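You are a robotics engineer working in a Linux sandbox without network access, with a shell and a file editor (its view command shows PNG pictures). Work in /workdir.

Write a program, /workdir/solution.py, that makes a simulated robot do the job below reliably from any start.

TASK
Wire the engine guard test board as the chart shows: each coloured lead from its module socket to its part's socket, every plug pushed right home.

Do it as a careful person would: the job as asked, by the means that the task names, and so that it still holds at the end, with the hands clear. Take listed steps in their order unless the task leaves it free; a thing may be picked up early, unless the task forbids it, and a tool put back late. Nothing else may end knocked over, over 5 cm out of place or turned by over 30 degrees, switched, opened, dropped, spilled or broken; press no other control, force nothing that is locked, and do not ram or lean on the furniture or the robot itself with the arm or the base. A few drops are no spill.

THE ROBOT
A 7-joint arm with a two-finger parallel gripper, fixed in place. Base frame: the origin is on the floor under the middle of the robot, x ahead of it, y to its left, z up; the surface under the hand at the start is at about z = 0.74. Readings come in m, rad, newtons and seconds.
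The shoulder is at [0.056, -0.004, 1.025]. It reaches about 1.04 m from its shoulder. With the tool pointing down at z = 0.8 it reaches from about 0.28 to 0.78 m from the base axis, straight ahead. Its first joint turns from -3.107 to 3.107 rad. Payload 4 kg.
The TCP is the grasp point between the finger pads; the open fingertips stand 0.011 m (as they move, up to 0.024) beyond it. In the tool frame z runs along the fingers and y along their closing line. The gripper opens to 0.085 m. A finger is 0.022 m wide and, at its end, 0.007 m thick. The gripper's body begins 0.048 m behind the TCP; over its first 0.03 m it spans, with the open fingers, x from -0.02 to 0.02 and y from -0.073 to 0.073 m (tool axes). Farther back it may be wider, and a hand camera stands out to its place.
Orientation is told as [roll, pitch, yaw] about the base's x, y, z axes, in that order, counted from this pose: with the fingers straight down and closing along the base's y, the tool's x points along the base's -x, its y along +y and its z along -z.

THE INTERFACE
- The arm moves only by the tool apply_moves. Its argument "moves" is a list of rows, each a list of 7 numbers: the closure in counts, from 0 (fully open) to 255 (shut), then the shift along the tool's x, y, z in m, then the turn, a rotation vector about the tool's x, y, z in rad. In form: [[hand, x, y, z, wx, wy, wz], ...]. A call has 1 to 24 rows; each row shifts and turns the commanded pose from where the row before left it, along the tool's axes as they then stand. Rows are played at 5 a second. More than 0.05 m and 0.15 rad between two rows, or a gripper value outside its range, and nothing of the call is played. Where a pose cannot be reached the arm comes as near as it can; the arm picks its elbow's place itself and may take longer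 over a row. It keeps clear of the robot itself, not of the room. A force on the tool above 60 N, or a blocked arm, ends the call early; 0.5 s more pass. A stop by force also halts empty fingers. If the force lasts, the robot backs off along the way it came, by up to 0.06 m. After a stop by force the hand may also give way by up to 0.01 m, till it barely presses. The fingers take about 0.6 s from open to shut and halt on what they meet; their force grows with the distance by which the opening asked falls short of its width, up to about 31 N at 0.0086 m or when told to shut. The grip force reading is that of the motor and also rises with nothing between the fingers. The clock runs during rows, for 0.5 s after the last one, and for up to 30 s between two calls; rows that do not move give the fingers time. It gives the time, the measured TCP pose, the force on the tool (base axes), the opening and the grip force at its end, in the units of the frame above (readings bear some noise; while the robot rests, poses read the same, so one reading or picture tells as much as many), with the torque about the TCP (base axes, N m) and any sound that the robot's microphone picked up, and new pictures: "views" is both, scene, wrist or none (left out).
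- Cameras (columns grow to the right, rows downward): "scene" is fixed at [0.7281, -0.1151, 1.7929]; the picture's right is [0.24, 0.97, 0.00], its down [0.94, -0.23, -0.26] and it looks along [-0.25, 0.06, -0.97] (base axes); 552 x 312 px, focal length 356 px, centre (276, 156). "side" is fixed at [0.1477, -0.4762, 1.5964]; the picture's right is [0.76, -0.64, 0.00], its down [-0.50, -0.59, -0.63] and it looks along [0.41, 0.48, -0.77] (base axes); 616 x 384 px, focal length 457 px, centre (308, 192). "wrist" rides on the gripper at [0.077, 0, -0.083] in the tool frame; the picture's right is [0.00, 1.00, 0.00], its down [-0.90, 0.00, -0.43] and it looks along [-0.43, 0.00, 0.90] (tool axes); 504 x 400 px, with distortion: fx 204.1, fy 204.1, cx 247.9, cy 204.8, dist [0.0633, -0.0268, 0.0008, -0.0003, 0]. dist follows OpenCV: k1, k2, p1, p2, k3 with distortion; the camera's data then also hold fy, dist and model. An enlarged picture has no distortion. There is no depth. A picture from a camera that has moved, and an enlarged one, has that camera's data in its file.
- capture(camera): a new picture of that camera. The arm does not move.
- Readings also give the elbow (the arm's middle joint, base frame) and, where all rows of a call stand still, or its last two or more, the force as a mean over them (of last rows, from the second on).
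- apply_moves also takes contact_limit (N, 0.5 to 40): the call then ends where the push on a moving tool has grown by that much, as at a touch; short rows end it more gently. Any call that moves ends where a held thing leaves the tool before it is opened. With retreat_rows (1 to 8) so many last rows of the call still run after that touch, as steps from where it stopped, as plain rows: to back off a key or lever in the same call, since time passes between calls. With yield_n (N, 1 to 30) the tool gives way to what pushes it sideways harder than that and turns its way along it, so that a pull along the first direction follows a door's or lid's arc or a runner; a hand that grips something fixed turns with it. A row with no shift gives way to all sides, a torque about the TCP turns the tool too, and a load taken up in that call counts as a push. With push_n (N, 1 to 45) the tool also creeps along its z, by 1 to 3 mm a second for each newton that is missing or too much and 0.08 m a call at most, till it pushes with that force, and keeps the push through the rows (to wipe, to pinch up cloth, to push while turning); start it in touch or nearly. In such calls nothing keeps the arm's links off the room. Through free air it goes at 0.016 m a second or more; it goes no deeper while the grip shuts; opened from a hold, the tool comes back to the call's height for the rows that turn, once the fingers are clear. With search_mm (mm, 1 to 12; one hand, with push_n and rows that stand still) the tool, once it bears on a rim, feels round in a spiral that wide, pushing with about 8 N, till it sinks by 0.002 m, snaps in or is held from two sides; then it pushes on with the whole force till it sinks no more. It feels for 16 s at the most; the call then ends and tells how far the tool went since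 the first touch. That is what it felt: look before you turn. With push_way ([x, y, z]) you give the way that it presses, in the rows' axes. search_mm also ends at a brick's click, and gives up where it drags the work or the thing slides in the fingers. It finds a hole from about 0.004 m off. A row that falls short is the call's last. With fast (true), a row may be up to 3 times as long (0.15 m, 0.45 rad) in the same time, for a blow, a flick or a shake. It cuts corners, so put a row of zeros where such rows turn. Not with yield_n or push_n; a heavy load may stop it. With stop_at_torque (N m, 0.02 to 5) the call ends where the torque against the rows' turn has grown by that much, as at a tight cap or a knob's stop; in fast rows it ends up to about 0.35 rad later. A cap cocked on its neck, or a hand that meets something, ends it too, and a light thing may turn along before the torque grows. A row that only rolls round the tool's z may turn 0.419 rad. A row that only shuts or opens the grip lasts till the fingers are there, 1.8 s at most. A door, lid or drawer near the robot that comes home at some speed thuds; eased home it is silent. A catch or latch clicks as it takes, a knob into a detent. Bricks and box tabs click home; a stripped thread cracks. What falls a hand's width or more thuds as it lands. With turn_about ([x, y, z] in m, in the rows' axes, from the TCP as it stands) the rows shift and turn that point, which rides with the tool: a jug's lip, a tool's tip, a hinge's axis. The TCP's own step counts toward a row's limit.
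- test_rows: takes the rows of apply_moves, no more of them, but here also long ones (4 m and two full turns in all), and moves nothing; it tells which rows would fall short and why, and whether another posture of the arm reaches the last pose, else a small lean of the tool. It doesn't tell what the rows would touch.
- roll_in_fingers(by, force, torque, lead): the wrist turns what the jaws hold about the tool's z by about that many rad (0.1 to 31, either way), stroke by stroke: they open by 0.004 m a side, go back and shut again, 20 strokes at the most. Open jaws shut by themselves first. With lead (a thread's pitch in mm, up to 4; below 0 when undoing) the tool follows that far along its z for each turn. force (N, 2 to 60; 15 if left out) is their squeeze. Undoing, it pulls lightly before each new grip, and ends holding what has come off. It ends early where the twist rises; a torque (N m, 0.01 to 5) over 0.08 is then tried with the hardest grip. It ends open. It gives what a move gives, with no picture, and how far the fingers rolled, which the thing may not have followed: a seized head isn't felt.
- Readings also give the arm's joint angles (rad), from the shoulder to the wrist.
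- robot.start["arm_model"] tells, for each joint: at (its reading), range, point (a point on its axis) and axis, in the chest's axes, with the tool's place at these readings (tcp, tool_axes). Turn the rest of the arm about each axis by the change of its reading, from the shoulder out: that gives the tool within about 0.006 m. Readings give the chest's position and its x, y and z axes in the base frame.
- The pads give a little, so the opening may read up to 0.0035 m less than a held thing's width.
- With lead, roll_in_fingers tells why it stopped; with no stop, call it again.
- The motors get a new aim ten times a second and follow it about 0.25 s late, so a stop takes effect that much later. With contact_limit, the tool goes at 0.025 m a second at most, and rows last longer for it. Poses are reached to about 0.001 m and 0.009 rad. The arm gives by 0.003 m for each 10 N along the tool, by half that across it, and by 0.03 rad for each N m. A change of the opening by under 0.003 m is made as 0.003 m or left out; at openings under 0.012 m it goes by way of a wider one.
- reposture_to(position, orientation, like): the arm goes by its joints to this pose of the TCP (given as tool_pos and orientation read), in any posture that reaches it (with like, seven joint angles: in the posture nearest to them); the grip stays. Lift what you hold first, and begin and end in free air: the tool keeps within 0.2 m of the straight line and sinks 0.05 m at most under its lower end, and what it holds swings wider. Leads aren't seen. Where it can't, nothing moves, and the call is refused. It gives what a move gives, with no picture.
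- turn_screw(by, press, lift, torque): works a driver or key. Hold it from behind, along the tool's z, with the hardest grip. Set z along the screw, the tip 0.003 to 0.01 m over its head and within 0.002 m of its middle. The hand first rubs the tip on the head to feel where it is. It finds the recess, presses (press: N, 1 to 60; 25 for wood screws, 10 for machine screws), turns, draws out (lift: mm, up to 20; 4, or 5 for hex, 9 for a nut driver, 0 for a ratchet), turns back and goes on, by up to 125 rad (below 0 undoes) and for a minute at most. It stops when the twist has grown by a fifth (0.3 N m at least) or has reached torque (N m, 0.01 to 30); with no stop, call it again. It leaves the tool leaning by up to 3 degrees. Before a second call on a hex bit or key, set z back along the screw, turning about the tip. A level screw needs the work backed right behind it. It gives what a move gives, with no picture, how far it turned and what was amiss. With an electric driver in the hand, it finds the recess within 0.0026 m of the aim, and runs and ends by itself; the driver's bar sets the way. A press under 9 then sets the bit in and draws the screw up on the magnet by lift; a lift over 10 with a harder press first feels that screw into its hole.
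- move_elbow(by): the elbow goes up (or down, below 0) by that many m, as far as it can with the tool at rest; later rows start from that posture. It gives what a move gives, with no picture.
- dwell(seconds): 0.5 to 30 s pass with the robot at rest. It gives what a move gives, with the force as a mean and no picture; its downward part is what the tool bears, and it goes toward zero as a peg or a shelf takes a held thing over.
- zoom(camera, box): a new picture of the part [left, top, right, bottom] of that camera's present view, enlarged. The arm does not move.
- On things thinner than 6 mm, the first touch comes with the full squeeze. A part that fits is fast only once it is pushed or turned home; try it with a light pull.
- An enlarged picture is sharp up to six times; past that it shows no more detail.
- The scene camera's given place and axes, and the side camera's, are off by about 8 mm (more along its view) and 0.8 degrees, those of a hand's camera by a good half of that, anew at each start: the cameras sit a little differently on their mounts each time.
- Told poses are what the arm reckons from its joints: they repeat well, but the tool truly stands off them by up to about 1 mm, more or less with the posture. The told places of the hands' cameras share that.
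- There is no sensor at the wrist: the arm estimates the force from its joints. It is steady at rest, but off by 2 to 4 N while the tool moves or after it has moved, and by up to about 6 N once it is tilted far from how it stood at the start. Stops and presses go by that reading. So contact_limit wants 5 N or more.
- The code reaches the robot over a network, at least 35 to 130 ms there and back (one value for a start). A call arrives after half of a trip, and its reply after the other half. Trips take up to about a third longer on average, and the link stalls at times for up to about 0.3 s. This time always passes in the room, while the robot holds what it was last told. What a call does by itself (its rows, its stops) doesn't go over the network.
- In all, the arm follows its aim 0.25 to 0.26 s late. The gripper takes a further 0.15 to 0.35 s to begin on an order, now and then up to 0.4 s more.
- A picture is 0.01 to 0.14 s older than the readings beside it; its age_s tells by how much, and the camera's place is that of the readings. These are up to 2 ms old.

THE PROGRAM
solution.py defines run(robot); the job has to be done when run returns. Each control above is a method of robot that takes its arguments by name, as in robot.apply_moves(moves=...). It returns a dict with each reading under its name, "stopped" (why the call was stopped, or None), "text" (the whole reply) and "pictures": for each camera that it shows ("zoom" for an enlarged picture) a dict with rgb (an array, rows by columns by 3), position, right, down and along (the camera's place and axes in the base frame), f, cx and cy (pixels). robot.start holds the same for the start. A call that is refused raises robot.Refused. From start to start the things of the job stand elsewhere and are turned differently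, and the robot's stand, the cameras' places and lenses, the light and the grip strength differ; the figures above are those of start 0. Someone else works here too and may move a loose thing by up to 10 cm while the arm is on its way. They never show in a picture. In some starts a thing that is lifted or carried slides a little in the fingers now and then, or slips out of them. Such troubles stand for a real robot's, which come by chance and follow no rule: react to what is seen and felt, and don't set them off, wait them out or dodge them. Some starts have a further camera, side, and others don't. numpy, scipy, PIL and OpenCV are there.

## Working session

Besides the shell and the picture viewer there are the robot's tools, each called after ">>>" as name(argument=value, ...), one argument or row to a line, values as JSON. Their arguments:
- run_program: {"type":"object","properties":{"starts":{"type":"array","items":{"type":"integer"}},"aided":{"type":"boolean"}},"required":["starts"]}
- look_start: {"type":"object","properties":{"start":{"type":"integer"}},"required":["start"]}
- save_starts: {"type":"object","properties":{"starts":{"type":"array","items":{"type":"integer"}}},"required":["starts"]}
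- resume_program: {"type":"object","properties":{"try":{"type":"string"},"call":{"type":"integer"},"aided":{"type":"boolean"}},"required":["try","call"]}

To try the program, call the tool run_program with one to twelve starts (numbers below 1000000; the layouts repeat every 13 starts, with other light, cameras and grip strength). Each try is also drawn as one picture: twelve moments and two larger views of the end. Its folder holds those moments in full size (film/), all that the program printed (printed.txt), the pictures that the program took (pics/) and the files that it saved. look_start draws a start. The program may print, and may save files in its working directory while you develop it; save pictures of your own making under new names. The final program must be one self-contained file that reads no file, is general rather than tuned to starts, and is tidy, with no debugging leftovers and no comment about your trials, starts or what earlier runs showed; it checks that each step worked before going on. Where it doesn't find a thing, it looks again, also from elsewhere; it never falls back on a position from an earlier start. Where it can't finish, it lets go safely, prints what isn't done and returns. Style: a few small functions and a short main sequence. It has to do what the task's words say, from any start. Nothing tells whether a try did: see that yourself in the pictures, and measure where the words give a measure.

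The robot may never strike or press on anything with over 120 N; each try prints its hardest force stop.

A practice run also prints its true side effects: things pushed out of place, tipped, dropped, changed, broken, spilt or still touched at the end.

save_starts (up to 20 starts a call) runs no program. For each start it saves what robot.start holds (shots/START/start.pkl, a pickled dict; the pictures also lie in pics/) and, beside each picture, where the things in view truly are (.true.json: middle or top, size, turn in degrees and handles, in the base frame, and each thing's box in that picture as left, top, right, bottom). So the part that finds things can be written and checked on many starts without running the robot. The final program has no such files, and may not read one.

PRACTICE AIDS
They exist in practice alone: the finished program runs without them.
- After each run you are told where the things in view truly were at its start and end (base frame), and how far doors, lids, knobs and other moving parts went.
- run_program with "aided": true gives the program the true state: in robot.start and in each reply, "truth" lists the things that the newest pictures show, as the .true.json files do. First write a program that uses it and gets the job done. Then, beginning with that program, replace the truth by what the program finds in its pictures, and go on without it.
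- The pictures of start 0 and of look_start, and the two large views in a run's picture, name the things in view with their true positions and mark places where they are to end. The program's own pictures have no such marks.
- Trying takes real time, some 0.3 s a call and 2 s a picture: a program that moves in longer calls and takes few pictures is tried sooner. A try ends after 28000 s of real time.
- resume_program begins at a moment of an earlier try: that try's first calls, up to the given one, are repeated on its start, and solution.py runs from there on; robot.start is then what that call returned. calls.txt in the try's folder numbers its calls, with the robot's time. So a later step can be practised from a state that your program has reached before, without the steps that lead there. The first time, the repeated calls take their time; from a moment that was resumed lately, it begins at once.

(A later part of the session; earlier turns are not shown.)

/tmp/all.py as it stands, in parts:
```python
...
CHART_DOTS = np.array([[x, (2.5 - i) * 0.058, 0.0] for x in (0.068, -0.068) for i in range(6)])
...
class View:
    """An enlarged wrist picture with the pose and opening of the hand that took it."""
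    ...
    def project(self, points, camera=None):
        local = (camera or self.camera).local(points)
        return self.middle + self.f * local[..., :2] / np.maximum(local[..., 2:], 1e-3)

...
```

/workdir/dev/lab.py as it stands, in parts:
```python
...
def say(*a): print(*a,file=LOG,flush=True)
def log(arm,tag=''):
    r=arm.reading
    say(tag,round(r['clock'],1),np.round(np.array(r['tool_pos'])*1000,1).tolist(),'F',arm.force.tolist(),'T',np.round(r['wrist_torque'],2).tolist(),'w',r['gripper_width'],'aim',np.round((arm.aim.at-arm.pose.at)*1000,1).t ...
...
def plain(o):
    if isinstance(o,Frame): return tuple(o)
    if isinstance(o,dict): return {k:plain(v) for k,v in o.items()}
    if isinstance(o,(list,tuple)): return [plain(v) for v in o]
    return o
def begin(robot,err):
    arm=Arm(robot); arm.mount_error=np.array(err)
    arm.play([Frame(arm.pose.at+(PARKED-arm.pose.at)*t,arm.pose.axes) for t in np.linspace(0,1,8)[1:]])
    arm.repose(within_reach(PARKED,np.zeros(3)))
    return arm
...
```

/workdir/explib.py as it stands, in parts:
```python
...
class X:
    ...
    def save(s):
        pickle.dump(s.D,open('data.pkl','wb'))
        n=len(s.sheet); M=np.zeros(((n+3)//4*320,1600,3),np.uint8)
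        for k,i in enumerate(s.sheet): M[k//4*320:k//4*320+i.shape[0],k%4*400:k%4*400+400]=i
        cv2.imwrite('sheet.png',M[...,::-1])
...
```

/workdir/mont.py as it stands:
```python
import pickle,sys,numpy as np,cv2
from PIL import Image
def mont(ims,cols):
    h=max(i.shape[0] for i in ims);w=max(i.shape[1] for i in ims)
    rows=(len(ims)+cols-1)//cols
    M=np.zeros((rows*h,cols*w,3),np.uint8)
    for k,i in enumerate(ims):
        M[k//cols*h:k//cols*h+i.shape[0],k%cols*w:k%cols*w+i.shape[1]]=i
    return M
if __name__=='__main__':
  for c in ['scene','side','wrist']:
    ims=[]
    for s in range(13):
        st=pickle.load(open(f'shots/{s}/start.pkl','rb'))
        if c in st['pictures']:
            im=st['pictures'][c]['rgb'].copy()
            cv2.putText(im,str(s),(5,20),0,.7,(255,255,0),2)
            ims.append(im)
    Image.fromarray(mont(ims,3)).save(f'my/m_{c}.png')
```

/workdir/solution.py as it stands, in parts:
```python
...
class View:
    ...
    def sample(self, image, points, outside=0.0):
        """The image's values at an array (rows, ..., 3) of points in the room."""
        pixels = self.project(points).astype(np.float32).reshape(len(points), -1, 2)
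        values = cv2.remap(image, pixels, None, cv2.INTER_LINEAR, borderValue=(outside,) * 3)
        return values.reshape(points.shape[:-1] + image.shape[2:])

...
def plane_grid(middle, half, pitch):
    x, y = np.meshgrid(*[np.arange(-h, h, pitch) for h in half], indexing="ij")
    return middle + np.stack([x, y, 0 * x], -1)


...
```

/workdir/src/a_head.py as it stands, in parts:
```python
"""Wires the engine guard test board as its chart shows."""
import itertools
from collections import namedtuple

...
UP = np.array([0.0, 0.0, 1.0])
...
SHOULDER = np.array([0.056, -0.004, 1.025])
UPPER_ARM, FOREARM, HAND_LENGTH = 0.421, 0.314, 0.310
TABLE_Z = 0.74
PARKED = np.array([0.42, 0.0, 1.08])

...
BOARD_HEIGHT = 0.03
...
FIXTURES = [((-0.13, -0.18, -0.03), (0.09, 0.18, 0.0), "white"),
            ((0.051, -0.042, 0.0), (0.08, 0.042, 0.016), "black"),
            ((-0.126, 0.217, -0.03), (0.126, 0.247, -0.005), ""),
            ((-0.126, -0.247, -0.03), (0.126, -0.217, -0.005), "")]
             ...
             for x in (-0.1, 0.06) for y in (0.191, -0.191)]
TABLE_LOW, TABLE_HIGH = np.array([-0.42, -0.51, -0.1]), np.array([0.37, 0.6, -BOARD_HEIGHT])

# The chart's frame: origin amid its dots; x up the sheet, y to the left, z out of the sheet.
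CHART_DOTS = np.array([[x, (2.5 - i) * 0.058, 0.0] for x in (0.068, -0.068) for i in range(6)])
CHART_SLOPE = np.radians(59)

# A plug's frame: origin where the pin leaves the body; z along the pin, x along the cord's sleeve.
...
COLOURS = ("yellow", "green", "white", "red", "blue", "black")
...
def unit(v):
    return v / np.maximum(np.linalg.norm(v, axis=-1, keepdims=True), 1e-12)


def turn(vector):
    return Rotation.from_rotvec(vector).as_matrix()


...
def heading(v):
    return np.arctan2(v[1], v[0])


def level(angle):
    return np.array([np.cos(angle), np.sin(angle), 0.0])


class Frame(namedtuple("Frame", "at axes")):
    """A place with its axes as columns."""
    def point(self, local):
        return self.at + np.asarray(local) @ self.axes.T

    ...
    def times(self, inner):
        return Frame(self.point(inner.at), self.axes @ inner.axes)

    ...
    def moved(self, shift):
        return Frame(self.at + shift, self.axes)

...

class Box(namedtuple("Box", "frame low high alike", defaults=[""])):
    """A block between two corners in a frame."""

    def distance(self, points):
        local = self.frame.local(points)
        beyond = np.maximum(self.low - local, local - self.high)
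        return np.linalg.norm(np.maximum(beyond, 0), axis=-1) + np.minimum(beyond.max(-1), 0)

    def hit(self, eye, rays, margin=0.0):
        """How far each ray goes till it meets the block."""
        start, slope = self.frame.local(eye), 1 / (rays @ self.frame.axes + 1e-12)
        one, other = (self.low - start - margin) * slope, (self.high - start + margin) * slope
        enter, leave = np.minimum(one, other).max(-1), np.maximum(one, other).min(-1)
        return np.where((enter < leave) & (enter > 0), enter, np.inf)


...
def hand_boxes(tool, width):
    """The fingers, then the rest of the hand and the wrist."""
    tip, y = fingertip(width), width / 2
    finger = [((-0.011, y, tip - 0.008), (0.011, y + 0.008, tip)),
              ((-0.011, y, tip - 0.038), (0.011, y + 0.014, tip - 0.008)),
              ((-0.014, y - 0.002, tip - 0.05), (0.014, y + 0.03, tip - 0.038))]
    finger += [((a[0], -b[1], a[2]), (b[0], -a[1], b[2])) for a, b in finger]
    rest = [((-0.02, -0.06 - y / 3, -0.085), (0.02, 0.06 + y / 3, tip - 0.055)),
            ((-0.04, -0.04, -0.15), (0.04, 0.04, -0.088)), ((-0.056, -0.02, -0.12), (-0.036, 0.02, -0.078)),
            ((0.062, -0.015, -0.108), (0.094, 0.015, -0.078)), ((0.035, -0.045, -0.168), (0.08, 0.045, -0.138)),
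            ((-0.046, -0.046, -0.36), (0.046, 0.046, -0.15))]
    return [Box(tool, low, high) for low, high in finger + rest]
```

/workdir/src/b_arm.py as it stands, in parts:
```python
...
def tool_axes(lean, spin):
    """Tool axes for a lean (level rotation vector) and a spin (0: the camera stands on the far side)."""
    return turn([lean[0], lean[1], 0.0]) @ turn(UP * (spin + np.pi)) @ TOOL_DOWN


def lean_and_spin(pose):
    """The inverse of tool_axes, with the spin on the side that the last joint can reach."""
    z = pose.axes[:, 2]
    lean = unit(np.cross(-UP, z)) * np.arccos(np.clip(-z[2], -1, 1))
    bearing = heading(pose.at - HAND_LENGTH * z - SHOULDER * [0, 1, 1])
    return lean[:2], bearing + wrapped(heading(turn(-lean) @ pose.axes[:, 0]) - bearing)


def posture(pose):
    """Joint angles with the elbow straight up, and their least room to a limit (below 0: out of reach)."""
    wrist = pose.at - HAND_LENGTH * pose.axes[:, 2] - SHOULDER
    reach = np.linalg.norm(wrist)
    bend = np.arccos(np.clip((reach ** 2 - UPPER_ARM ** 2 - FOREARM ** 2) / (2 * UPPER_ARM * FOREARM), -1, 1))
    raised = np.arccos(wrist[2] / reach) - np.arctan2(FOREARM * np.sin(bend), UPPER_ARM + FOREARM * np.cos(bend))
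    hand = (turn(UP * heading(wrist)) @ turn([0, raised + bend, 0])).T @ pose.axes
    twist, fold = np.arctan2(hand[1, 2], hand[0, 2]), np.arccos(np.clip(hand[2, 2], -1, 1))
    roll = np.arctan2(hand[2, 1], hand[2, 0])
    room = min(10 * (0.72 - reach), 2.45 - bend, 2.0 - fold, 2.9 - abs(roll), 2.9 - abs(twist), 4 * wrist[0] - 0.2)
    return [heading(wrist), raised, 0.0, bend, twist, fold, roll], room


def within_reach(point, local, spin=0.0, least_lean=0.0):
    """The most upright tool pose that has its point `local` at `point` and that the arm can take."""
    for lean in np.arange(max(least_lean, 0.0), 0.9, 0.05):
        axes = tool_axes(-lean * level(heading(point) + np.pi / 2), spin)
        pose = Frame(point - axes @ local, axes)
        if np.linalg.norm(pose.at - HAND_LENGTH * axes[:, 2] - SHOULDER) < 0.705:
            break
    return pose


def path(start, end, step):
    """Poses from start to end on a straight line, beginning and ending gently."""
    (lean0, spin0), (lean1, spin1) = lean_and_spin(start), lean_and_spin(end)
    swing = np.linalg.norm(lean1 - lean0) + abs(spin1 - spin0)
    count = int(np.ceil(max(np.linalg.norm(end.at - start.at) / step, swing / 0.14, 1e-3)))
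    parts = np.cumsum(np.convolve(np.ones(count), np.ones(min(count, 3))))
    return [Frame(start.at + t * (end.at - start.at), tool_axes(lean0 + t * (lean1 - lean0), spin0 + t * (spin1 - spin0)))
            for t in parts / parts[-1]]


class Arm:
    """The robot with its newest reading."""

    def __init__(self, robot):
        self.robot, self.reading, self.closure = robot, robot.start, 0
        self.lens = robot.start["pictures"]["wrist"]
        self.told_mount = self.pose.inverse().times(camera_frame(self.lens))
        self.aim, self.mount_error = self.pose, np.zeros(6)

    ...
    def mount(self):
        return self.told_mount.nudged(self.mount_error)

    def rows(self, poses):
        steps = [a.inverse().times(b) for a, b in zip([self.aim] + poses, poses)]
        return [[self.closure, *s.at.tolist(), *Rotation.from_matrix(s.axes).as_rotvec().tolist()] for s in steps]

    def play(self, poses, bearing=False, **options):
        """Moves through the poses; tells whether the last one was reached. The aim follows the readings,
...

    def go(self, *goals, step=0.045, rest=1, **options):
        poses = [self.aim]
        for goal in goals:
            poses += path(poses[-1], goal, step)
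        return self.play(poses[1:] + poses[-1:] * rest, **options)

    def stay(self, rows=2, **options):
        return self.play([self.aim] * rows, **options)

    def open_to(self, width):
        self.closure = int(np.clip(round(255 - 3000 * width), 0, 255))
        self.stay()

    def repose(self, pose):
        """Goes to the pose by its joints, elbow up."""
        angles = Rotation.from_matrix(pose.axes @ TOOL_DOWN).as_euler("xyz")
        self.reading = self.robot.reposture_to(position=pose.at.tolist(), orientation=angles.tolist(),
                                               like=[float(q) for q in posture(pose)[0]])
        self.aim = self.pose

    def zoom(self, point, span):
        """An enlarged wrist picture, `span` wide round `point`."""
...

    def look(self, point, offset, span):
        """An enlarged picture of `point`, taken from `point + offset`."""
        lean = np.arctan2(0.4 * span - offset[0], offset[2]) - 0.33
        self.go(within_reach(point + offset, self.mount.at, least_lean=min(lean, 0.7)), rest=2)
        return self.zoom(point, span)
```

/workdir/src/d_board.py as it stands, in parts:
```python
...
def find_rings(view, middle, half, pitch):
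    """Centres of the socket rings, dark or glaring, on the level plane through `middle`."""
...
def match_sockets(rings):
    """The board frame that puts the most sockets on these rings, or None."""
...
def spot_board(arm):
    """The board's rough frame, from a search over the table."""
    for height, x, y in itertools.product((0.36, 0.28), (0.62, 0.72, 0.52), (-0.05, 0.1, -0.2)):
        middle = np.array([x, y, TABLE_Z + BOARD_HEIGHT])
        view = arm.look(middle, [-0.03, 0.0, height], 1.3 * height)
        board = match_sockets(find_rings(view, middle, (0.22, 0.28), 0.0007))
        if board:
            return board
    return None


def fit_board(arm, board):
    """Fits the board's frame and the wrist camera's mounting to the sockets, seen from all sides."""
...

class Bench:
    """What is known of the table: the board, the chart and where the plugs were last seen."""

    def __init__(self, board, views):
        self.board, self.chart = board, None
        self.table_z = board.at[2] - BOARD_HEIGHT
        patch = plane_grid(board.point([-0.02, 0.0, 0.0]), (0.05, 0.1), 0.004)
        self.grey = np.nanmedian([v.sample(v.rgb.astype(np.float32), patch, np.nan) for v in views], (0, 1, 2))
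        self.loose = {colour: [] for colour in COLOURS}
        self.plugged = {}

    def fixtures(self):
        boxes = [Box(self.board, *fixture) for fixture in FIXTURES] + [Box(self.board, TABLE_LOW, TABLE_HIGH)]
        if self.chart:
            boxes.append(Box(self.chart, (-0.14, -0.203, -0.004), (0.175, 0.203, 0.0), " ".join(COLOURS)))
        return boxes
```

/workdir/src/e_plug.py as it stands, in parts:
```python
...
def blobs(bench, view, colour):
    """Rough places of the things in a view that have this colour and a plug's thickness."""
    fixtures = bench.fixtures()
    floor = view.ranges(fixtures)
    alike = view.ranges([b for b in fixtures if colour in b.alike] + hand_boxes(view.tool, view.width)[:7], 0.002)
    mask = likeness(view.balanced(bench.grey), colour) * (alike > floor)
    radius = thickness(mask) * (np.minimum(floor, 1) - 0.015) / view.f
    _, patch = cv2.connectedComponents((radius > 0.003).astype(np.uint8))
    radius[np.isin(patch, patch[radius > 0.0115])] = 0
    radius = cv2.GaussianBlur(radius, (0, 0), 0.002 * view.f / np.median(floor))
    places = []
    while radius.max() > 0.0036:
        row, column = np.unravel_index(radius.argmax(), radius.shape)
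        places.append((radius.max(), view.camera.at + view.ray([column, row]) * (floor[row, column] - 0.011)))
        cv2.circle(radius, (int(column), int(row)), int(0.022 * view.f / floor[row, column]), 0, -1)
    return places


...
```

View /workdir/my/a.png

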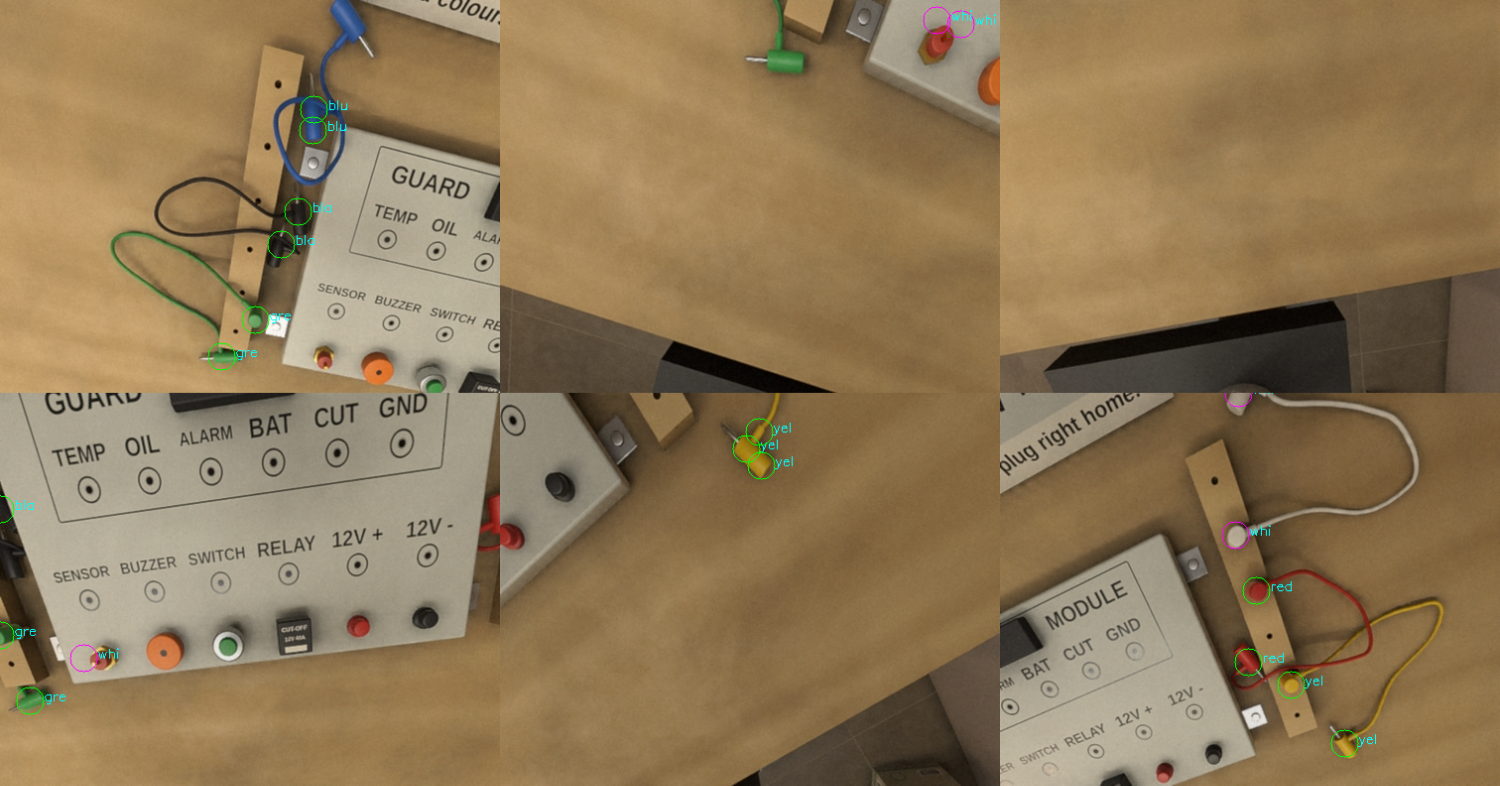

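```bash
cd /workdir && python - <<'E'
s=open('src/a_head.py').read()
s=s.replace("import itertools\n","import functools\nimport itertools\n")
s+='''@functools.lru_cache
def hand_points(width):
    """Points on the fingers, and on the rest of the hand with a margin round it, in the tool's frame."""
    clouds = []
    for index, box in enumerate(hand_boxes(None, width)):
        margin, pitch = (0.0, 0.004) if index < 6 else (0.004, 0.012)
        low, high = np.array(box.low) - margin, np.array(box.high) + margin
        ticks = [np.linspace(a, b, int(np.ceil((b - a) / pitch)) + 1) for a, b in zip(low, high)]
        grid = np.stack(np.meshgrid(*ticks), -1).reshape(-1, 3)
        clouds.append(grid[(np.isclose(grid, low) | np.isclose(grid, high)).any(1)])
    return np.concatenate(clouds[:6]), np.concatenate(clouds[6:])


'''
s=s.replace("    return [Box(tool, low, high) for low, high in finger + rest]\n\n\n@","    return [Box(tool, low, high) for low, high in finger + rest]\n\n\n@")
open('src/a_head.py','w').write(s)

s=open('src/b_arm.py').read()
a=s.index("def posture(pose):"); b=s.index("def path(start")
s=s[:a]+'''def posture(pose):
    """Joint angles with the elbow straight up, and the room left to the arm's limits (below 0: out of reach)."""
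    wrist = pose.at - HAND_LENGTH * pose.axes[:, 2] - SHOULDER
    reach = np.linalg.norm(wrist)
    bend = np.arccos(np.clip((reach ** 2 - UPPER_ARM ** 2 - FOREARM ** 2) / (2 * UPPER_ARM * FOREARM), -1, 1))
    raised = np.arccos(wrist[2] / reach) - np.arctan2(FOREARM * np.sin(bend), UPPER_ARM + FOREARM * np.cos(bend))
    hand = (turn(UP * heading(wrist)) @ turn([0, raised + bend, 0])).T @ pose.axes
    twist, fold = np.arctan2(hand[1, 2], hand[0, 2]), np.arccos(np.clip(hand[2, 2], -1, 1))
    room = min(10 * (0.715 - reach), 2.45 - bend, 1.97 - fold, 4 * wrist[0] - 0.2)
    return [heading(wrist), raised, 0.0, bend, twist, fold, np.arctan2(hand[2, 1], hand[2, 0])], room


def leaning_poses(point, local, spin):
    """Tool poses in reach that have their point `local` at `point`, leaning more and more towards the robot."""
    for lean in np.arange(0.0, 1.2, 0.06):
        axes = tool_axes(-lean * level(heading(point) + np.pi / 2), spin)
        pose = Frame(point - axes @ local, axes)
        if posture(pose)[1] > 0.05:
            yield pose


'''+s[b:]
a=s.index("    def look(self")
s=s[:a]+'''    def viewing_poses(self, point, eye, span):
        """Tool poses with the camera at `eye` and `span` round `point` in its sight."""
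        for spin in (0.0, 1.3, -1.3):
            for pose in leaning_poses(eye, self.mount.at, spin):
                x, y, z = pose.times(self.mount).local(point)
                if abs(x) + span / 2 < 1.15 * z and 0.4 * span - 0.95 * z < y < 0.2 * z:
                    yield pose

'''
s=s.replace('''    def go(self, *goals, step=0.045, rest=1, **options):
        poses = [self.aim]
        for goal in goals:
            poses += path(poses[-1], goal, step)
        return self.play(poses[1:] + poses[-1:] * rest, **options)
''','''    def go(self, *goals, step=0.045, rest=1, **options):
        return self.play(path([self.aim, *goals], step) + [goals[-1]] * rest, **options)

    def can(self, goals):
        """Whether the arm could go through these poses from where it stands."""
        poses = path([self.aim, *goals], 0.045)
        some = [poses[i] for i in np.unique(np.linspace(0, len(poses) - 1, 24).round().astype(int))]
        try:
            return "would fall short" not in self.robot.test_rows(moves=self.rows(some))
        except self.robot.Refused:
            return False
''')
a=s.index("def path(start"); b=s.index("class Arm")
s=s[:a]+'''def path(poses, step):
    """Poses on straight lines from each of these to the next, beginning and ending gently."""
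    between = []
    for start, end in zip(poses, poses[1:]):
        (lean0, spin0), (lean1, spin1) = lean_and_spin(start), lean_and_spin(end)
        swing = np.linalg.norm(lean1 - lean0) + abs(spin1 - spin0)
        count = int(np.ceil(max(np.linalg.norm(end.at - start.at) / step, swing / 0.14, 1e-3)))
        parts = np.cumsum(np.convolve(np.ones(count), np.ones(min(count, 3))))
        between += [Frame(start.at + t * (end.at - start.at),
                          tool_axes(lean0 + t * (lean1 - lean0), spin0 + t * (spin1 - spin0))) for t in parts / parts[-1]]
    return between


'''+s[b:]
open('src/b_arm.py','w').write(s)

s=open('src/d_board.py').read()
s=s.replace('''        view = arm.look(middle, [-0.03, 0.0, height], 1.3 * height)
        board = match_sockets(find_rings(view, middle, (0.22, 0.28), 0.0007))
''','''        arm.go(next(arm.viewing_poses(middle, middle + [-0.03, 0.0, height], 1.3 * height), arm.aim), rest=2)
        board = match_sockets(find_rings(arm.zoom(middle, 1.3 * height), middle, (0.22, 0.28), 0.0007))
''')
a=s.index("class Bench")
s=s[:a]+'''class Ground(namedtuple("Ground", "board heights")):
    """A height map of what stands on the table, in the board's frame, in cells of a millimetre."""

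    def cells(self, points):
        local = self.board.local(points)
        index = np.clip((local[..., :2] + MAP_HALF) * 1000, 0, len(self.heights) - 1).astype(int)
        return index[..., 0], index[..., 1], local[..., 2]

    def room(self, points):
        """How high each point is above it."""
        i, j, z = self.cells(points)
        return z - self.heights[i, j]

    def hand_room(self, tool, width):
        return min(self.room(tool.point(points)).min() for points in hand_points(width))

    def with_balls(self, centres, radius):
        offsets = plane_grid(np.zeros(3), (radius, radius), 0.0007).reshape(-1, 3)
        offsets = offsets[np.linalg.norm(offsets, axis=1) < radius]
        offsets[:, 2] = np.sqrt(radius ** 2 - np.sum(offsets ** 2, 1))
        i, j, z = self.cells(np.reshape(centres, (-1, 1, 3)) + offsets)
        heights = self.heights.copy()
        np.maximum.at(heights, (i, j), z.astype(np.float32))
        return Ground(self.board, heights)

    def widened(self, margin):
        return Ground(self.board, cv2.dilate(self.heights, np.ones((2 * int(margin * 1000) + 1,) * 2, np.uint8)))


class Bench:
    """What is known of the table: the board, the chart and where the plugs were last seen."""

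    def __init__(self, board, views):
        self.board, self.table_z = board, board.at[2] - BOARD_HEIGHT
        patch = plane_grid(board.point([-0.02, 0.0, 0.0]), (0.05, 0.1), 0.004)
        self.grey = np.nanmedian([v.sample(v.rgb.astype(np.float32), patch, np.nan) for v in views], (0, 1, 2))
        self.loose = {colour: [] for colour in COLOURS}
        self.plugged = {}
        self.set_chart(board.times(CHART_PLACE))

    def set_chart(self, chart):
        self.chart = chart
        self.fixtures = [Box(self.board, *fixture) for fixture in FIXTURES + [TABLE]] + [Box(chart, *CHART_SHEET)]
        heights = np.full((int(2000 * MAP_HALF),) * 2, -BOARD_HEIGHT, np.float32)
        for low, high, _ in FIXTURES + SURROUNDINGS:
            (i, j), (k, m) = ((np.array([low[:2], high[:2]]) + MAP_HALF) * 1000).round().astype(int)
            heights[i:k, j:m] = np.maximum(heights[i:k, j:m], high[2])
        sheet = chart.point(plane_grid(np.mean(CHART_SHEET[:2], 0), np.ptp(CHART_SHEET[:2], axis=0)[:2] / 2, 0.003))
        self.bare = Ground(self.board, heights).with_balls(sheet, 0.004)
        self.airspace = self.bare.widened(0.015)

    def clear(self, pose):
        """Whether the open hand is well away from everything here."""
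        x, _, z = self.board.local(pose.point(hand_points(WIDE_OPEN)[1])).T
        return self.airspace.hand_room(pose, WIDE_OPEN) > 0.02 and not np.any((x > SHELF[0]) & (z > SHELF[1]))


def route(arm, bench, goal):
    """Poses that lead to the goal clear of the furniture and within the arm's reach, or None."""
    for up, back in ((0.0, 0.0), (0.05, 0.0), (0.06, 0.08), (0.1, 0.18)):
        shift = up * UP - back * bench.board.axes[:, 0]
        goals = [arm.aim.moved(shift), goal.moved(shift), goal] if up else [goal]
        if all(map(bench.clear, path([arm.aim, *goals], 0.03))) and arm.can(goals):
            return goals
    return None


def look(arm, bench, point, eye, span):
    """An enlarged picture of `point` taken from `eye`, or None if the camera can't get there."""
    for pose in itertools.islice(filter(bench.clear, arm.viewing_poses(point, eye, span)), 0, 20, 3):
        goals = route(arm, bench, pose)
        if goals and arm.go(*goals, rest=2):
            return arm.zoom(point, span)
    return None


'''
open('src/d_board.py','w').write(s)

s=open('src/a_head.py').read()
s=s.replace('''TABLE_LOW, TABLE_HIGH = np.array([-0.42, -0.51, -0.1]), np.array([0.37, 0.6, -BOARD_HEIGHT])
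''','''TABLE = ((-0.42, -0.51, -0.1), (0.37, 0.6, -BOARD_HEIGHT), "")
SURROUNDINGS = [((-0.7, -0.7, 0), (0.7, -0.5, 1.0), ""), ((0.36, -0.7, 0), (0.7, 0.7, 1.0), ""),
                ((0.0, 0.44, 0), (0.7, 0.7, 0.01), "")]
SHELF = (0.11, 0.61)
MAP_HALF = 0.7
''')
s=s.replace("CHART_SLOPE = np.radians(59)\n",'CHART_SHEET = ((-0.14, -0.203, -0.004), (0.175, 0.203, 0.0), "yellow green white red blue black")\n')
s=s.replace("PARKED = ","WIDE_OPEN = 0.085\nPARKED = ")
s=s.replace("class Box(namedtuple",'''CHART_PLACE = Frame(np.array([0.212, 0.0, 0.089]), turn([0.0, -np.radians(59), 0.0]))


class Box(namedtuple''')
open('src/a_head.py','w').write(s)

s=open('src/e_plug.py').read()
s=s.replace("bench.fixtures()","bench.fixtures")
s+='''def close_views(arm, bench, point):
    """Enlarged pictures of a place from four sides, each as slanting as the things round it allow."""
    views = []
    for side in (0, 1, 2, 3):
        for slant in (0.65, 0.4, 0.15):
            way = bench.board.axes @ (UP + np.tan(slant) * level(side * np.pi / 2))
            eye = point + way * max(bench.table_z + 0.2 - point[2], 0.16)
            hidden = min(box.hit(point - 0.004 * UP, unit(way)) for box in bench.fixtures) < 0.3
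            view = None if hidden and slant > 0.2 else look(arm, bench, point, eye, 0.11)
            if view:
                views.append(view)
                break
    return views


'''
open('src/e_plug.py','w').write(s)
s=open('dev/lab.py').read()
s=s.replace("arm.repose(within_reach(PARKED,np.zeros(3)))","arm.repose(Frame(PARKED,tool_axes((0,0),0)))")
open('dev/lab.py','w').write(s)
E
cat > dev/e6.py <<'E'
def pack(v):
    d=plain(vars(v)); d['rgb']=cv2.imencode('.jpg',v.rgb[...,::-1],[cv2.IMWRITE_JPEG_QUALITY,98,cv2.IMWRITE_JPEG_SAMPLING_FACTOR,cv2.IMWRITE_JPEG_SAMPLING_FACTOR_444])[1]; return d
def main(robot):
    arm=begin(robot,np.zeros(6)); D={'survey':[],'close':[],'chart':[]}
    truth=[t for t in robot.start['truth'] if 'plug' in t['name']]
    try:
        b=spot_board(arm); b,views=fit_board(arm,b); say(b.at,arm.mount_error); B=Bench(b,views)
        D.update(board=tuple(b),cal=[pack(v) for v in views],truth=truth,err=arm.mount_error)
        for e in ([-.04,0,.3],[-.06,.15,.26]):
            v=look(arm,B,B.chart.at,b.point(e),.46); log(arm,f'chart {bool(v)}')
            if v: D['chart'].append(pack(v))
        pts=[(t['name'],np.array(t['centre'])) for t in truth]
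        for u,v in ((.07,.28),(-.22,.28),(-.22,0),(0,0),(-.22,-.28),(.07,-.28)):
            w=look(arm,B,b.point([u,v,-.03]),b.point([u-.03,.78*v,.31]),.44); log(arm,f'tile {bool(w)}')
            if w: D['survey'].append(pack(w))
        pts+=[('white',p) for s,p in sorted(blobs(B,w,'white'),key=lambda x:-x[0])[:2]]
        pts.sort(key=lambda t:t[1][1])
        for name,p in pts:
            vs=close_views(arm,B,p+np.random.normal(size=3)*[.003,.003,0]+[0,0,.004]); log(arm,f'{name} {len(vs)} {[int(np.degrees(np.arccos(unit(v.camera.at-p)[2]))) for v in vs]}')
            D['close'].append((name,p,[pack(v) for v in vs]))
    finally:
        pickle.dump(plain(D),open('set.pkl','wb'))
E
cat src/*.py dev/lab.py dev/e6.py > solution.py; python -c "
import solution as s, numpy as np, time
print([len(x) for x in s.hand_points(.03)])
t=time.time(); B=s.Bench.__new__(s.Bench); B.board=s.BOARD0; B.set_chart(B.board.times(s.CHART_PLACE)); print(time.time()-t)
t=time.time(); print(B.clear(s.Frame(s.PARKED,s.tool_axes((0,0),0))),time.time()-t)
"; rm -f log.txt
```

```text
[1004, 1858]
0.1650688648223877
True 0.0019540786743164062
```

>>> run_program(
  starts=[1,2,3,4,5,6,9,10],
  aided=true,
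)

```text
start 1: the program ran to its end; ended at 238 s after 188 calls; force stops 0; side effects: none; picture: runs/011_start1/film.png
truly, at the start (base frame, m): green test lead middle [0.427, 0.249, 0.751]; green test plug middle [0.371, 0.213, 0.746], turned -48.0 degrees; green test plug middle [0.436, 0.191, 0.747], turned 98.0 degrees; black test lead middle [0.59, 0.282, 0.786]; black test plug middle [0.579, 0.232, 0.746], turned 90.0 degrees; black test plug middle [0.645, 0.233, 0.747], turned 87.0 degrees; blue test lead middle [0.714, 0.366, 0.749]; blue test plug middle [0.673, 0.277, 0.77], turned 90.0 degrees; blue test plug middle [0.756, 0.309, 0.747], turned 46.0 degrees; yellow test lead middle [0.486, -0.25, 0.748]; yellow test plug middle [0.422, -0.157, 0.747], turned -59.0 degrees; yellow test plug middle [0.547, -0.197, 0.77], turned -90.0 degrees; red test lead middle [0.632, -0.242, 0.762]; red test plug middle [0.589, -0.197, 0.77], turned -90.0 degrees; red test plug middle [0.645, -0.161, 0.747], turned -119.0 degrees; white test lead middle [0.694, -0.275, 0.752]
truly, at the end (base frame, m): green test lead middle [0.427, 0.249, 0.751]; green test plug middle [0.371, 0.213, 0.746], turned -48.0 degrees; green test plug middle [0.436, 0.191, 0.747], turned 98.0 degrees; black test lead middle [0.59, 0.282, 0.786]; black test plug middle [0.579, 0.232, 0.746], turned 90.0 degrees; black test plug middle [0.645, 0.233, 0.747], turned 87.0 degrees; blue test lead middle [0.714, 0.366, 0.749]; blue test plug middle [0.673, 0.277, 0.77], turned 90.0 degrees; blue test plug middle [0.756, 0.309, 0.747], turned 46.0 degrees; yellow test lead middle [0.486, -0.25, 0.748]; yellow test plug middle [0.422, -0.157, 0.747], turned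 -59.0 degrees; yellow test plug middle [0.547, -0.197, 0.77], turned -90.0 degrees; red test lead middle [0.632, -0.242, 0.762]; red test plug middle [0.589, -0.197, 0.77], turned -90.0 degrees; red test plug middle [0.645, -0.161, 0.747], turned -119.0 degrees; white test lead middle [0.694, -0.275, 0.752]

start 2: the program ran to its end; ended at 221 s after 188 calls; force stops 0; side effects: none; picture: runs/011_start2/film.png
truly, at the start (base frame, m): green test lead middle [0.537, 0.253, 0.751]; green test plug middle [0.487, 0.186, 0.746], turned -35.0 degrees; green test plug middle [0.597, 0.227, 0.77], turned 90.0 degrees; black test lead middle [0.693, 0.254, 0.758]; black test plug middle [0.639, 0.227, 0.77], turned 90.0 degrees; black test plug middle [0.67, 0.189, 0.748], turned -75.0 degrees; blue test lead middle [0.702, 0.266, 0.759]; blue test plug middle [0.709, 0.184, 0.752], turned 93.0 degrees; blue test plug middle [0.765, 0.227, 0.77], turned 90.0 degrees; yellow test lead middle [0.514, -0.285, 0.752]; yellow test plug middle [0.432, -0.301, 0.747], turned -34.0 degrees; yellow test plug middle [0.491, -0.194, 0.746], turned -106.0 degrees; red test lead middle [0.66, -0.326, 0.752]; red test plug middle [0.639, -0.247, 0.77], turned -90.0 degrees; red test plug middle [0.681, -0.247, 0.77], turned -90.0 degrees; white test lead middle [0.771, -0.306, 0.754]
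truly, at the end (base frame, m): green test lead middle [0.537, 0.253, 0.751]; green test plug middle [0.487, 0.186, 0.746], turned -35.0 degrees; green test plug middle [0.597, 0.227, 0.77], turned 90.0 degrees; black test lead middle [0.693, 0.254, 0.758]; black test plug middle [0.639, 0.227, 0.77], turned 90.0 degrees; black test plug middle [0.67, 0.189, 0.748], turned -75.0 degrees; blue test lead middle [0.702, 0.266, 0.759]; blue test plug middle [0.709, 0.184, 0.752], turned 93.0 degrees; blue test plug middle [0.765, 0.227, 0.77], turned 90.0 degrees; yellow test lead middle [0.514, -0.285, 0.752]; yellow test plug middle [0.432, -0.301, 0.747], turned -34.0 degrees; yellow test plug middle [0.491, -0.194, 0.746], turned -106.0 degrees; red test lead middle [0.66, -0.326, 0.752]; red test plug middle [0.639, -0.247, 0.77], turned -90.0 degrees; red test plug middle [0.681, -0.247, 0.77], turned -90.0 degrees; white test lead middle [0.771, -0.306, 0.754]

start 3: the program ran to its end; ended at 232 s after 192 calls; force stops 0; side effects: none; picture: runs/011_start3/film.png
truly, at the start (base frame, m): green test lead middle [0.541, 0.238, 0.749]; green test plug middle [0.466, 0.188, 0.746], turned 17.0 degrees; green test plug middle [0.535, 0.159, 0.77], turned 57.0 degrees; black test lead middle [0.611, 0.197, 0.766]; black test plug middle [0.597, 0.142, 0.747], turned -94.0 degrees; black test plug middle [0.63, 0.14, 0.75], turned 105.0 degrees; blue test lead middle [0.696, 0.137, 0.787]; blue test plug middle [0.71, 0.138, 0.746], turned -71.0 degrees; blue test plug middle [0.759, 0.126, 0.746], turned 146.0 degrees; yellow test lead middle [0.524, -0.389, 0.748]; yellow test plug middle [0.451, -0.334, 0.747], turned -73.0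 degrees; yellow test plug middle [0.547, -0.297, 0.77], turned -91.0 degrees; red test lead middle [0.574, -0.327, 0.761]; red test plug middle [0.564, -0.264, 0.746], turned 107.0 degrees; red test plug middle [0.631, -0.297, 0.77], turned -90.0 degrees; white test lead middle [0.687, -0.391, 0.748]
truly, at the end (base frame, m): green test lead middle [0.541, 0.238, 0.749]; green test plug middle [0.466, 0.188, 0.746], turned 17.0 degrees; green test plug middle [0.535, 0.159, 0.77], turned 57.0 degrees; black test lead middle [0.611, 0.197, 0.766]; black test plug middle [0.597, 0.142, 0.747], turned -94.0 degrees; black test plug middle [0.63, 0.14, 0.75], turned 105.0 degrees; blue test lead middle [0.696, 0.137, 0.787]; blue test plug middle [0.71, 0.138, 0.746], turned -71.0 degrees; blue test plug middle [0.759, 0.126, 0.746], turned 146.0 degrees; yellow test lead middle [0.524, -0.389, 0.748]; yellow test plug middle [0.451, -0.334, 0.747], turned -73.0 degrees; yellow test plug middle [0.547, -0.297, 0.77], turned -91.0 degrees; red test lead middle [0.574, -0.327, 0.761]; red test plug middle [0.564, -0.264, 0.746], turned 107.0 degrees; red test plug middle [0.631, -0.297, 0.77], turned -90.0 degrees; white test lead middle [0.687, -0.391, 0.748]

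start 4: the program ran to its end; ended at 229 s after 188 calls; force stops 0; side effects: none; picture: runs/011_start4/film.png
truly, at the start (base frame, m): green test lead middle [0.526, 0.356, 0.752]; green test plug middle [0.505, 0.277, 0.77], turned 90.0 degrees; green test plug middle [0.547, 0.277, 0.77], turned 90.0 degrees; black test lead middle [0.638, 0.324, 0.756]; black test plug middle [0.589, 0.277, 0.77], turned 90.0 degrees; black test plug middle [0.648, 0.238, 0.748], turned 73.0 degrees; blue test lead middle [0.689, 0.367, 0.749]; blue test plug middle [0.673, 0.278, 0.77], turned 90.0 degrees; blue test plug middle [0.759, 0.309, 0.747], turned 116.0 degrees; yellow test lead middle [0.526, -0.276, 0.752]; yellow test plug middle [0.505, -0.197, 0.77], turned -90.0 degrees; yellow test plug middle [0.547, -0.197, 0.77], turned -90.0 degrees; red test lead middle [0.61, -0.276, 0.752]; red test plug middle [0.589, -0.197, 0.77], turned -90.0 degrees; red test plug middle [0.631, -0.197, 0.77], turned -90.0 degrees; white test lead middle [0.747, -0.156, 0.782]
truly, at the end (base frame, m): green test lead middle [0.526, 0.356, 0.752]; green test plug middle [0.505, 0.277, 0.77], turned 90.0 degrees; green test plug middle [0.547, 0.277, 0.77], turned 90.0 degrees; black test lead middle [0.638, 0.324, 0.756]; black test plug middle [0.589, 0.277, 0.77], turned 90.0 degrees; black test plug middle [0.648, 0.238, 0.748], turned 73.0 degrees; blue test lead middle [0.689, 0.367, 0.749]; blue test plug middle [0.673, 0.278, 0.77], turned 90.0 degrees; blue test plug middle [0.759, 0.309, 0.747], turned 116.0 degrees; yellow test lead middle [0.526, -0.276, 0.752]; yellow test plug middle [0.505, -0.197, 0.77], turned -90.0 degrees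; yellow test plug middle [0.547, -0.197, 0.77], turned -90.0 degrees; red test lead middle [0.61, -0.276, 0.752]; red test plug middle [0.589, -0.197, 0.77], turned -90.0 degrees; red test plug middle [0.631, -0.197, 0.77], turned -90.0 degrees; white test lead middle [0.747, -0.156, 0.782]

start 5: the program ran to its end; ended at 212 s after 185 calls; force stops 0; side effects: none; picture: runs/011_start5/film.png
truly, at the start (base frame, m): green test lead middle [0.576, 0.191, 0.754]; green test plug middle [0.534, 0.147, 0.746], turned -104.0 degrees; green test plug middle [0.647, 0.177, 0.77], turned 90.0 degrees; black test lead middle [0.71, 0.256, 0.752]; black test plug middle [0.689, 0.177, 0.77], turned 90.0 degrees; black test plug middle [0.731, 0.177, 0.77], turned 90.0 degrees; blue test lead middle [0.837, 0.183, 0.756]; blue test plug middle [0.79, 0.144, 0.747], turned -86.0 degrees; blue test plug middle [0.842, 0.223, 0.746], turned 123.0 degrees; yellow test lead middle [0.665, -0.307, 0.761]; yellow test plug middle [0.574, -0.307, 0.747], turned -9.0 degrees; yellow test plug middle [0.67, -0.261, 0.746], turned 78.0 degrees; red test lead middle [0.71, -0.376, 0.752]; red test plug middle [0.689, -0.297, 0.77], turned -90.0 degrees; red test plug middle [0.731, -0.297, 0.77], turned -90.0 degrees; white test lead middle [0.853, -0.367, 0.749]
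truly, at the end (base frame, m): green test lead middle [0.576, 0.191, 0.754]; green test plug middle [0.534, 0.147, 0.746], turned -104.0 degrees; green test plug middle [0.647, 0.177, 0.77], turned 90.0 degrees; black test lead middle [0.71, 0.256, 0.752]; black test plug middle [0.689, 0.177, 0.77], turned 90.0 degrees; black test plug middle [0.731, 0.177, 0.77], turned 90.0 degrees; blue test lead middle [0.837, 0.183, 0.756]; blue test plug middle [0.79, 0.144, 0.747], turned -86.0 degrees; blue test plug middle [0.842, 0.223, 0.746], turned 123.0 degrees; yellow test lead middle [0.665, -0.307, 0.761]; yellow test plug middle [0.574, -0.307, 0.747], turned -9.0 degrees; yellow test plug middle [0.67, -0.261, 0.746], turned 78.0 degrees; red test lead middle [0.71, -0.376, 0.752]; red test plug middle [0.689, -0.297, 0.77], turned -90.0 degrees; red test plug middle [0.731, -0.297, 0.77], turned -90.0 degrees; white test lead middle [0.853, -0.367, 0.749]

start 6: the program ran to its end; ended at 226 s after 185 calls; force stops 0; side effects: none; picture: runs/011_start6/film.png
truly, at the start (base frame, m): green test lead middle [0.398, -0.063, 0.748]; green test plug middle [0.331, -0.011, 0.746], turned -94.0 degrees; green test plug middle [0.404, 0.026, 0.747], turned -74.0 degrees; black test lead middle [0.61, 0.206, 0.752]; black test plug middle [0.589, 0.127, 0.77], turned 90.0 degrees; black test plug middle [0.631, 0.127, 0.77], turned 90.0 degrees; blue test lead middle [0.694, 0.206, 0.752]; blue test plug middle [0.673, 0.127, 0.77], turned 90.0 degrees; blue test plug middle [0.715, 0.127, 0.77], turned 90.0 degrees; yellow test lead middle [0.538, -0.379, 0.759]; yellow test plug middle [0.441, -0.358, 0.747], turned 17.0 degrees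; yellow test plug middle [0.552, -0.307, 0.747], turned -102.0 degrees; red test lead middle [0.628, -0.372, 0.762]; red test plug middle [0.589, -0.347, 0.77], turned -90.0 degrees; red test plug middle [0.626, -0.311, 0.746], turned 81.0 degrees; white test lead middle [0.678, -0.368, 0.76]
truly, at the end (base frame, m): green test lead middle [0.398, -0.063, 0.748]; green test plug middle [0.331, -0.011, 0.746], turned -94.0 degrees; green test plug middle [0.404, 0.026, 0.747], turned -74.0 degrees; black test lead middle [0.61, 0.206, 0.752]; black test plug middle [0.589, 0.127, 0.77], turned 90.0 degrees; black test plug middle [0.631, 0.127, 0.77], turned 90.0 degrees; blue test lead middle [0.694, 0.206, 0.752]; blue test plug middle [0.673, 0.127, 0.77], turned 90.0 degrees; blue test plug middle [0.715, 0.127, 0.77], turned 90.0 degrees; yellow test lead middle [0.538, -0.379, 0.759]; yellow test plug middle [0.441, -0.358, 0.747], turned 17.0 degrees; yellow test plug middle [0.552, -0.307, 0.747], turned -102.0 degrees; red test lead middle [0.628, -0.372, 0.762]; red test plug middle [0.589, -0.347, 0.77], turned -90.0 degrees; red test plug middle [0.626, -0.311, 0.746], turned 81.0 degrees; white test lead middle [0.678, -0.368, 0.76]

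start 9: the program ran to its end; ended at 228 s after 192 calls; force stops 0; side effects: none; picture: runs/011_start9/film.png
truly, at the start (base frame, m): green test lead middle [0.477, 0.113, 0.777]; green test plug middle [0.426, 0.105, 0.746], turned -83.0 degrees; green test plug middle [0.549, 0.134, 0.746], turned 108.0 degrees; black test lead middle [0.597, 0.217, 0.761]; black test plug middle [0.608, 0.142, 0.747], turned 64.0 degrees; black test plug middle [0.631, 0.177, 0.77], turned 90.0 degrees; blue test lead middle [0.735, 0.155, 0.774]; blue test plug middle [0.669, 0.139, 0.752], turned 79.0 degrees; blue test plug middle [0.748, 0.254, 0.747], turned -85.0 degrees; yellow test lead middle [0.425, -0.216, 0.744]; yellow test plug middle [0.373, -0.232, 0.746], turned -136.0 degrees; yellow test plug middle [0.408, -0.157, 0.748], turned 75.0 degrees; red test lead middle [0.61, -0.376, 0.752]; red test plug middle [0.589, -0.297, 0.77], turned -90.0 degrees; red test plug middle [0.631, -0.297, 0.77], turned -90.0 degrees; white test lead middle [0.73, -0.324, 0.766]
truly, at the end (base frame, m): green test lead middle [0.477, 0.113, 0.777]; green test plug middle [0.426, 0.105, 0.746], turned -83.0 degrees; green test plug middle [0.549, 0.134, 0.746], turned 108.0 degrees; black test lead middle [0.597, 0.217, 0.761]; black test plug middle [0.608, 0.142, 0.747], turned 64.0 degrees; black test plug middle [0.631, 0.177, 0.77], turned 90.0 degrees; blue test lead middle [0.735, 0.155, 0.774]; blue test plug middle [0.669, 0.139, 0.752], turned 79.0 degrees; blue test plug middle [0.748, 0.254, 0.747], turned -85.0 degrees; yellow test lead middle [0.425, -0.216, 0.744]; yellow test plug middle [0.373, -0.232, 0.746], turned -136.0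 degrees; yellow test plug middle [0.408, -0.157, 0.748], turned 75.0 degrees; red test lead middle [0.61, -0.376, 0.752]; red test plug middle [0.589, -0.297, 0.77], turned -90.0 degrees; red test plug middle [0.631, -0.297, 0.77], turned -90.0 degrees; white test lead middle [0.73, -0.324, 0.766]

start 10: the program ran to its end; ended at 194 s after 173 calls; force stops 0; side effects: none; picture: runs/011_start10/film.png
truly, at the start (base frame, m): green test lead middle [0.587, 0.197, 0.749]; green test plug middle [0.553, 0.114, 0.747], turned 109.0 degrees; green test plug middle [0.647, 0.127, 0.77], turned 90.0 degrees; black test lead middle [0.745, 0.157, 0.762]; black test plug middle [0.689, 0.127, 0.77], turned 90.0 degrees; black test plug middle [0.743, 0.088, 0.747], turned -95.0 degrees; blue test lead middle [0.857, 0.183, 0.748]; blue test plug middle [0.773, 0.127, 0.77], turned 89.0 degrees; blue test plug middle [0.891, 0.141, 0.746], turned -38.0 degrees; yellow test lead middle [0.575, -0.416, 0.747]; yellow test plug middle [0.547, -0.382, 0.746], turned 142.0 degrees; yellow test plug middle [0.647, -0.347, 0.77], turned -90.0 degrees; red test lead middle [0.71, -0.426, 0.752]; red test plug middle [0.689, -0.347, 0.77], turned -90.0 degrees; red test plug middle [0.731, -0.347, 0.77], turned -90.0 degrees; white test lead middle [0.827, -0.414, 0.755]
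truly, at the end (base frame, m): green test lead middle [0.587, 0.197, 0.749]; green test plug middle [0.553, 0.114, 0.747], turned 109.0 degrees; green test plug middle [0.647, 0.127, 0.77], turned 90.0 degrees; black test lead middle [0.745, 0.157, 0.762]; black test plug middle [0.689, 0.127, 0.77], turned 90.0 degrees; black test plug middle [0.743, 0.088, 0.747], turned -95.0 degrees; blue test lead middle [0.857, 0.183, 0.748]; blue test plug middle [0.773, 0.127, 0.77], turned 89.0 degrees; blue test plug middle [0.891, 0.141, 0.746], turned -38.0 degrees; yellow test lead middle [0.575, -0.416, 0.747]; yellow test plug middle [0.547, -0.382, 0.746], turned 142.0 degrees; yellow test plug middle [0.647, -0.347, 0.77], turned -90.0 degrees; red test lead middle [0.71, -0.426, 0.752]; red test plug middle [0.689, -0.347, 0.77], turned -90.0 degrees; red test plug middle [0.731, -0.347, 0.77], turned -90.0 degrees; white test lead middle [0.827, -0.414, 0.755]
```

```bash
cd /workdir && cat > dl.py <<'E'
import glob,pickle,sys,numpy as np,cv2
from PIL import Image
from mont import mont
src=''.join(open(f).read() for f in sorted(glob.glob('/workdir/src/*.py')))
open('/tmp/all.py','w').write(src)
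exec(compile(src,'/tmp/all.py','exec'),globals())
def mkview(d):
    v=View.__new__(View)
    for k,x in d.items(): setattr(v,k,Frame(*x) if k in('told','tool','camera') else x)
    if v.rgb.ndim<3: v.rgb=np.ascontiguousarray(cv2.imdecode(v.rgb,1)[...,::-1])
    return v
def load(run):
    D=pickle.load(open(f'/workdir/runs/{run}/set.pkl','rb'))
    D['board']=Frame(*D['board'])
    for k in('cal','survey','chart'): D[k]=[mkview(v) for v in D[k]]
    D['close']=[(n,p,[mkview(v) for v in vs]) for n,p,vs in D['close']]
    return D
RUNS=[f'011_start{s}' for s in (1,2,3,4,5,6,9,10)]
def show(ims,cols,scale=None,name='a'):
    M=mont(ims,cols); scale=scale or min(1,1500/M.shape[1]); M=cv2.resize(M,None,fx=scale,fy=scale,interpolation=cv2.INTER_AREA); Image.fromarray(M).save(f'/workdir/my/{name}.png')
E
for s in 5 10; do sed -E 's/ [0-9.]+ \[[-0-9., ]+\] F.*//' runs/011_start$s/log.txt | paste -sd'|'; done
python - <<'E'
from dl import *
ims=[]
for r in RUNS:
    D=load(r); ch=D['board'].times(CHART_PLACE); print(r,len(D['chart']),np.round(D['board'].at,4))
    v=D['chart'][0]; im=v.rgb.copy()
    for q in v.project(ch.point(np.r_[CHART_DOTS,[[x,y,0] for x in(-.14,.175) for y in(-.203,.203)]])): cv2.circle(im,tuple(q.astype(int).tolist()),3,(255,0,255),-1)
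    ims.append(cv2.resize(im,(375,300),interpolation=cv2.INTER_AREA))
show(ims,4)
E
```

```text
[ 0.71090715 -0.06020479  0.77007594] [ 0.00120598 -0.00118813  0.00443843 -0.00210609  0.00096883  0.00901955]|chart True|chart True|tile True|tile True|tile True|tile True|tile True|tile True|white 3 [36, 36, 8]|yellow test plug 4 [21, 36, 37, 36]|red test plug 4 [23, 36, 35, 22]|red test plug 4 [21, 37, 37, 21]|white 4 [9, 36, 35, 22]|yellow test plug 4 [23, 36, 35, 36]|blue test plug 4 [9, 22, 36, 36]|green test plug 4 [36, 36, 36, 36]|green test plug 4 [24, 36, 34, 36]|black test plug 4 [24, 36, 34, 36]|black test plug 4 [21, 36, 37, 36]|blue test plug 4 [10, 23, 35, 36]
[ 0.70849053 -0.10908095  0.77065175] [ 2.78465941e-03 -1.09221697e-03  4.32013529e-03 -2.43340349e-04| -2.83558212e-05 -2.57513312e-05]|chart True|chart True|tile True|tile True|tile True|tile True|tile True|tile True|white 2 [36, 37]|white 2 [36, 35]|yellow test plug 4 [36, 36, 37, 36]|yellow test plug 4 [22, 37, 36, 35]|red test plug 4 [22, 36, 36, 22]|red test plug 4 [20, 34, 37, 24]|black test plug 4 [22, 36, 37, 22]|green test plug 4 [35, 36, 37, 37]|green test plug 4 [23, 37, 35, 36]|black test plug 4 [20, 35, 37, 37]|blue test plug 4 [23, 23, 36, 35]|blue test plug 3 [22, 36, 22]
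011_start1 2 [0.6102 0.04   0.7706]
011_start2 2 [ 0.6597 -0.0097  0.7701]
011_start3 2 [ 0.6097 -0.0599  0.7699]
011_start4 2 [0.6097 0.0394 0.7703]
011_start5 2 [ 0.7109 -0.0602  0.7701]
011_start6 2 [ 0.6101 -0.1097  0.7706]
011_start9 2 [ 0.6096 -0.0598  0.7702]
011_start10 2 [ 0.7085 -0.1091  0.7707]
```

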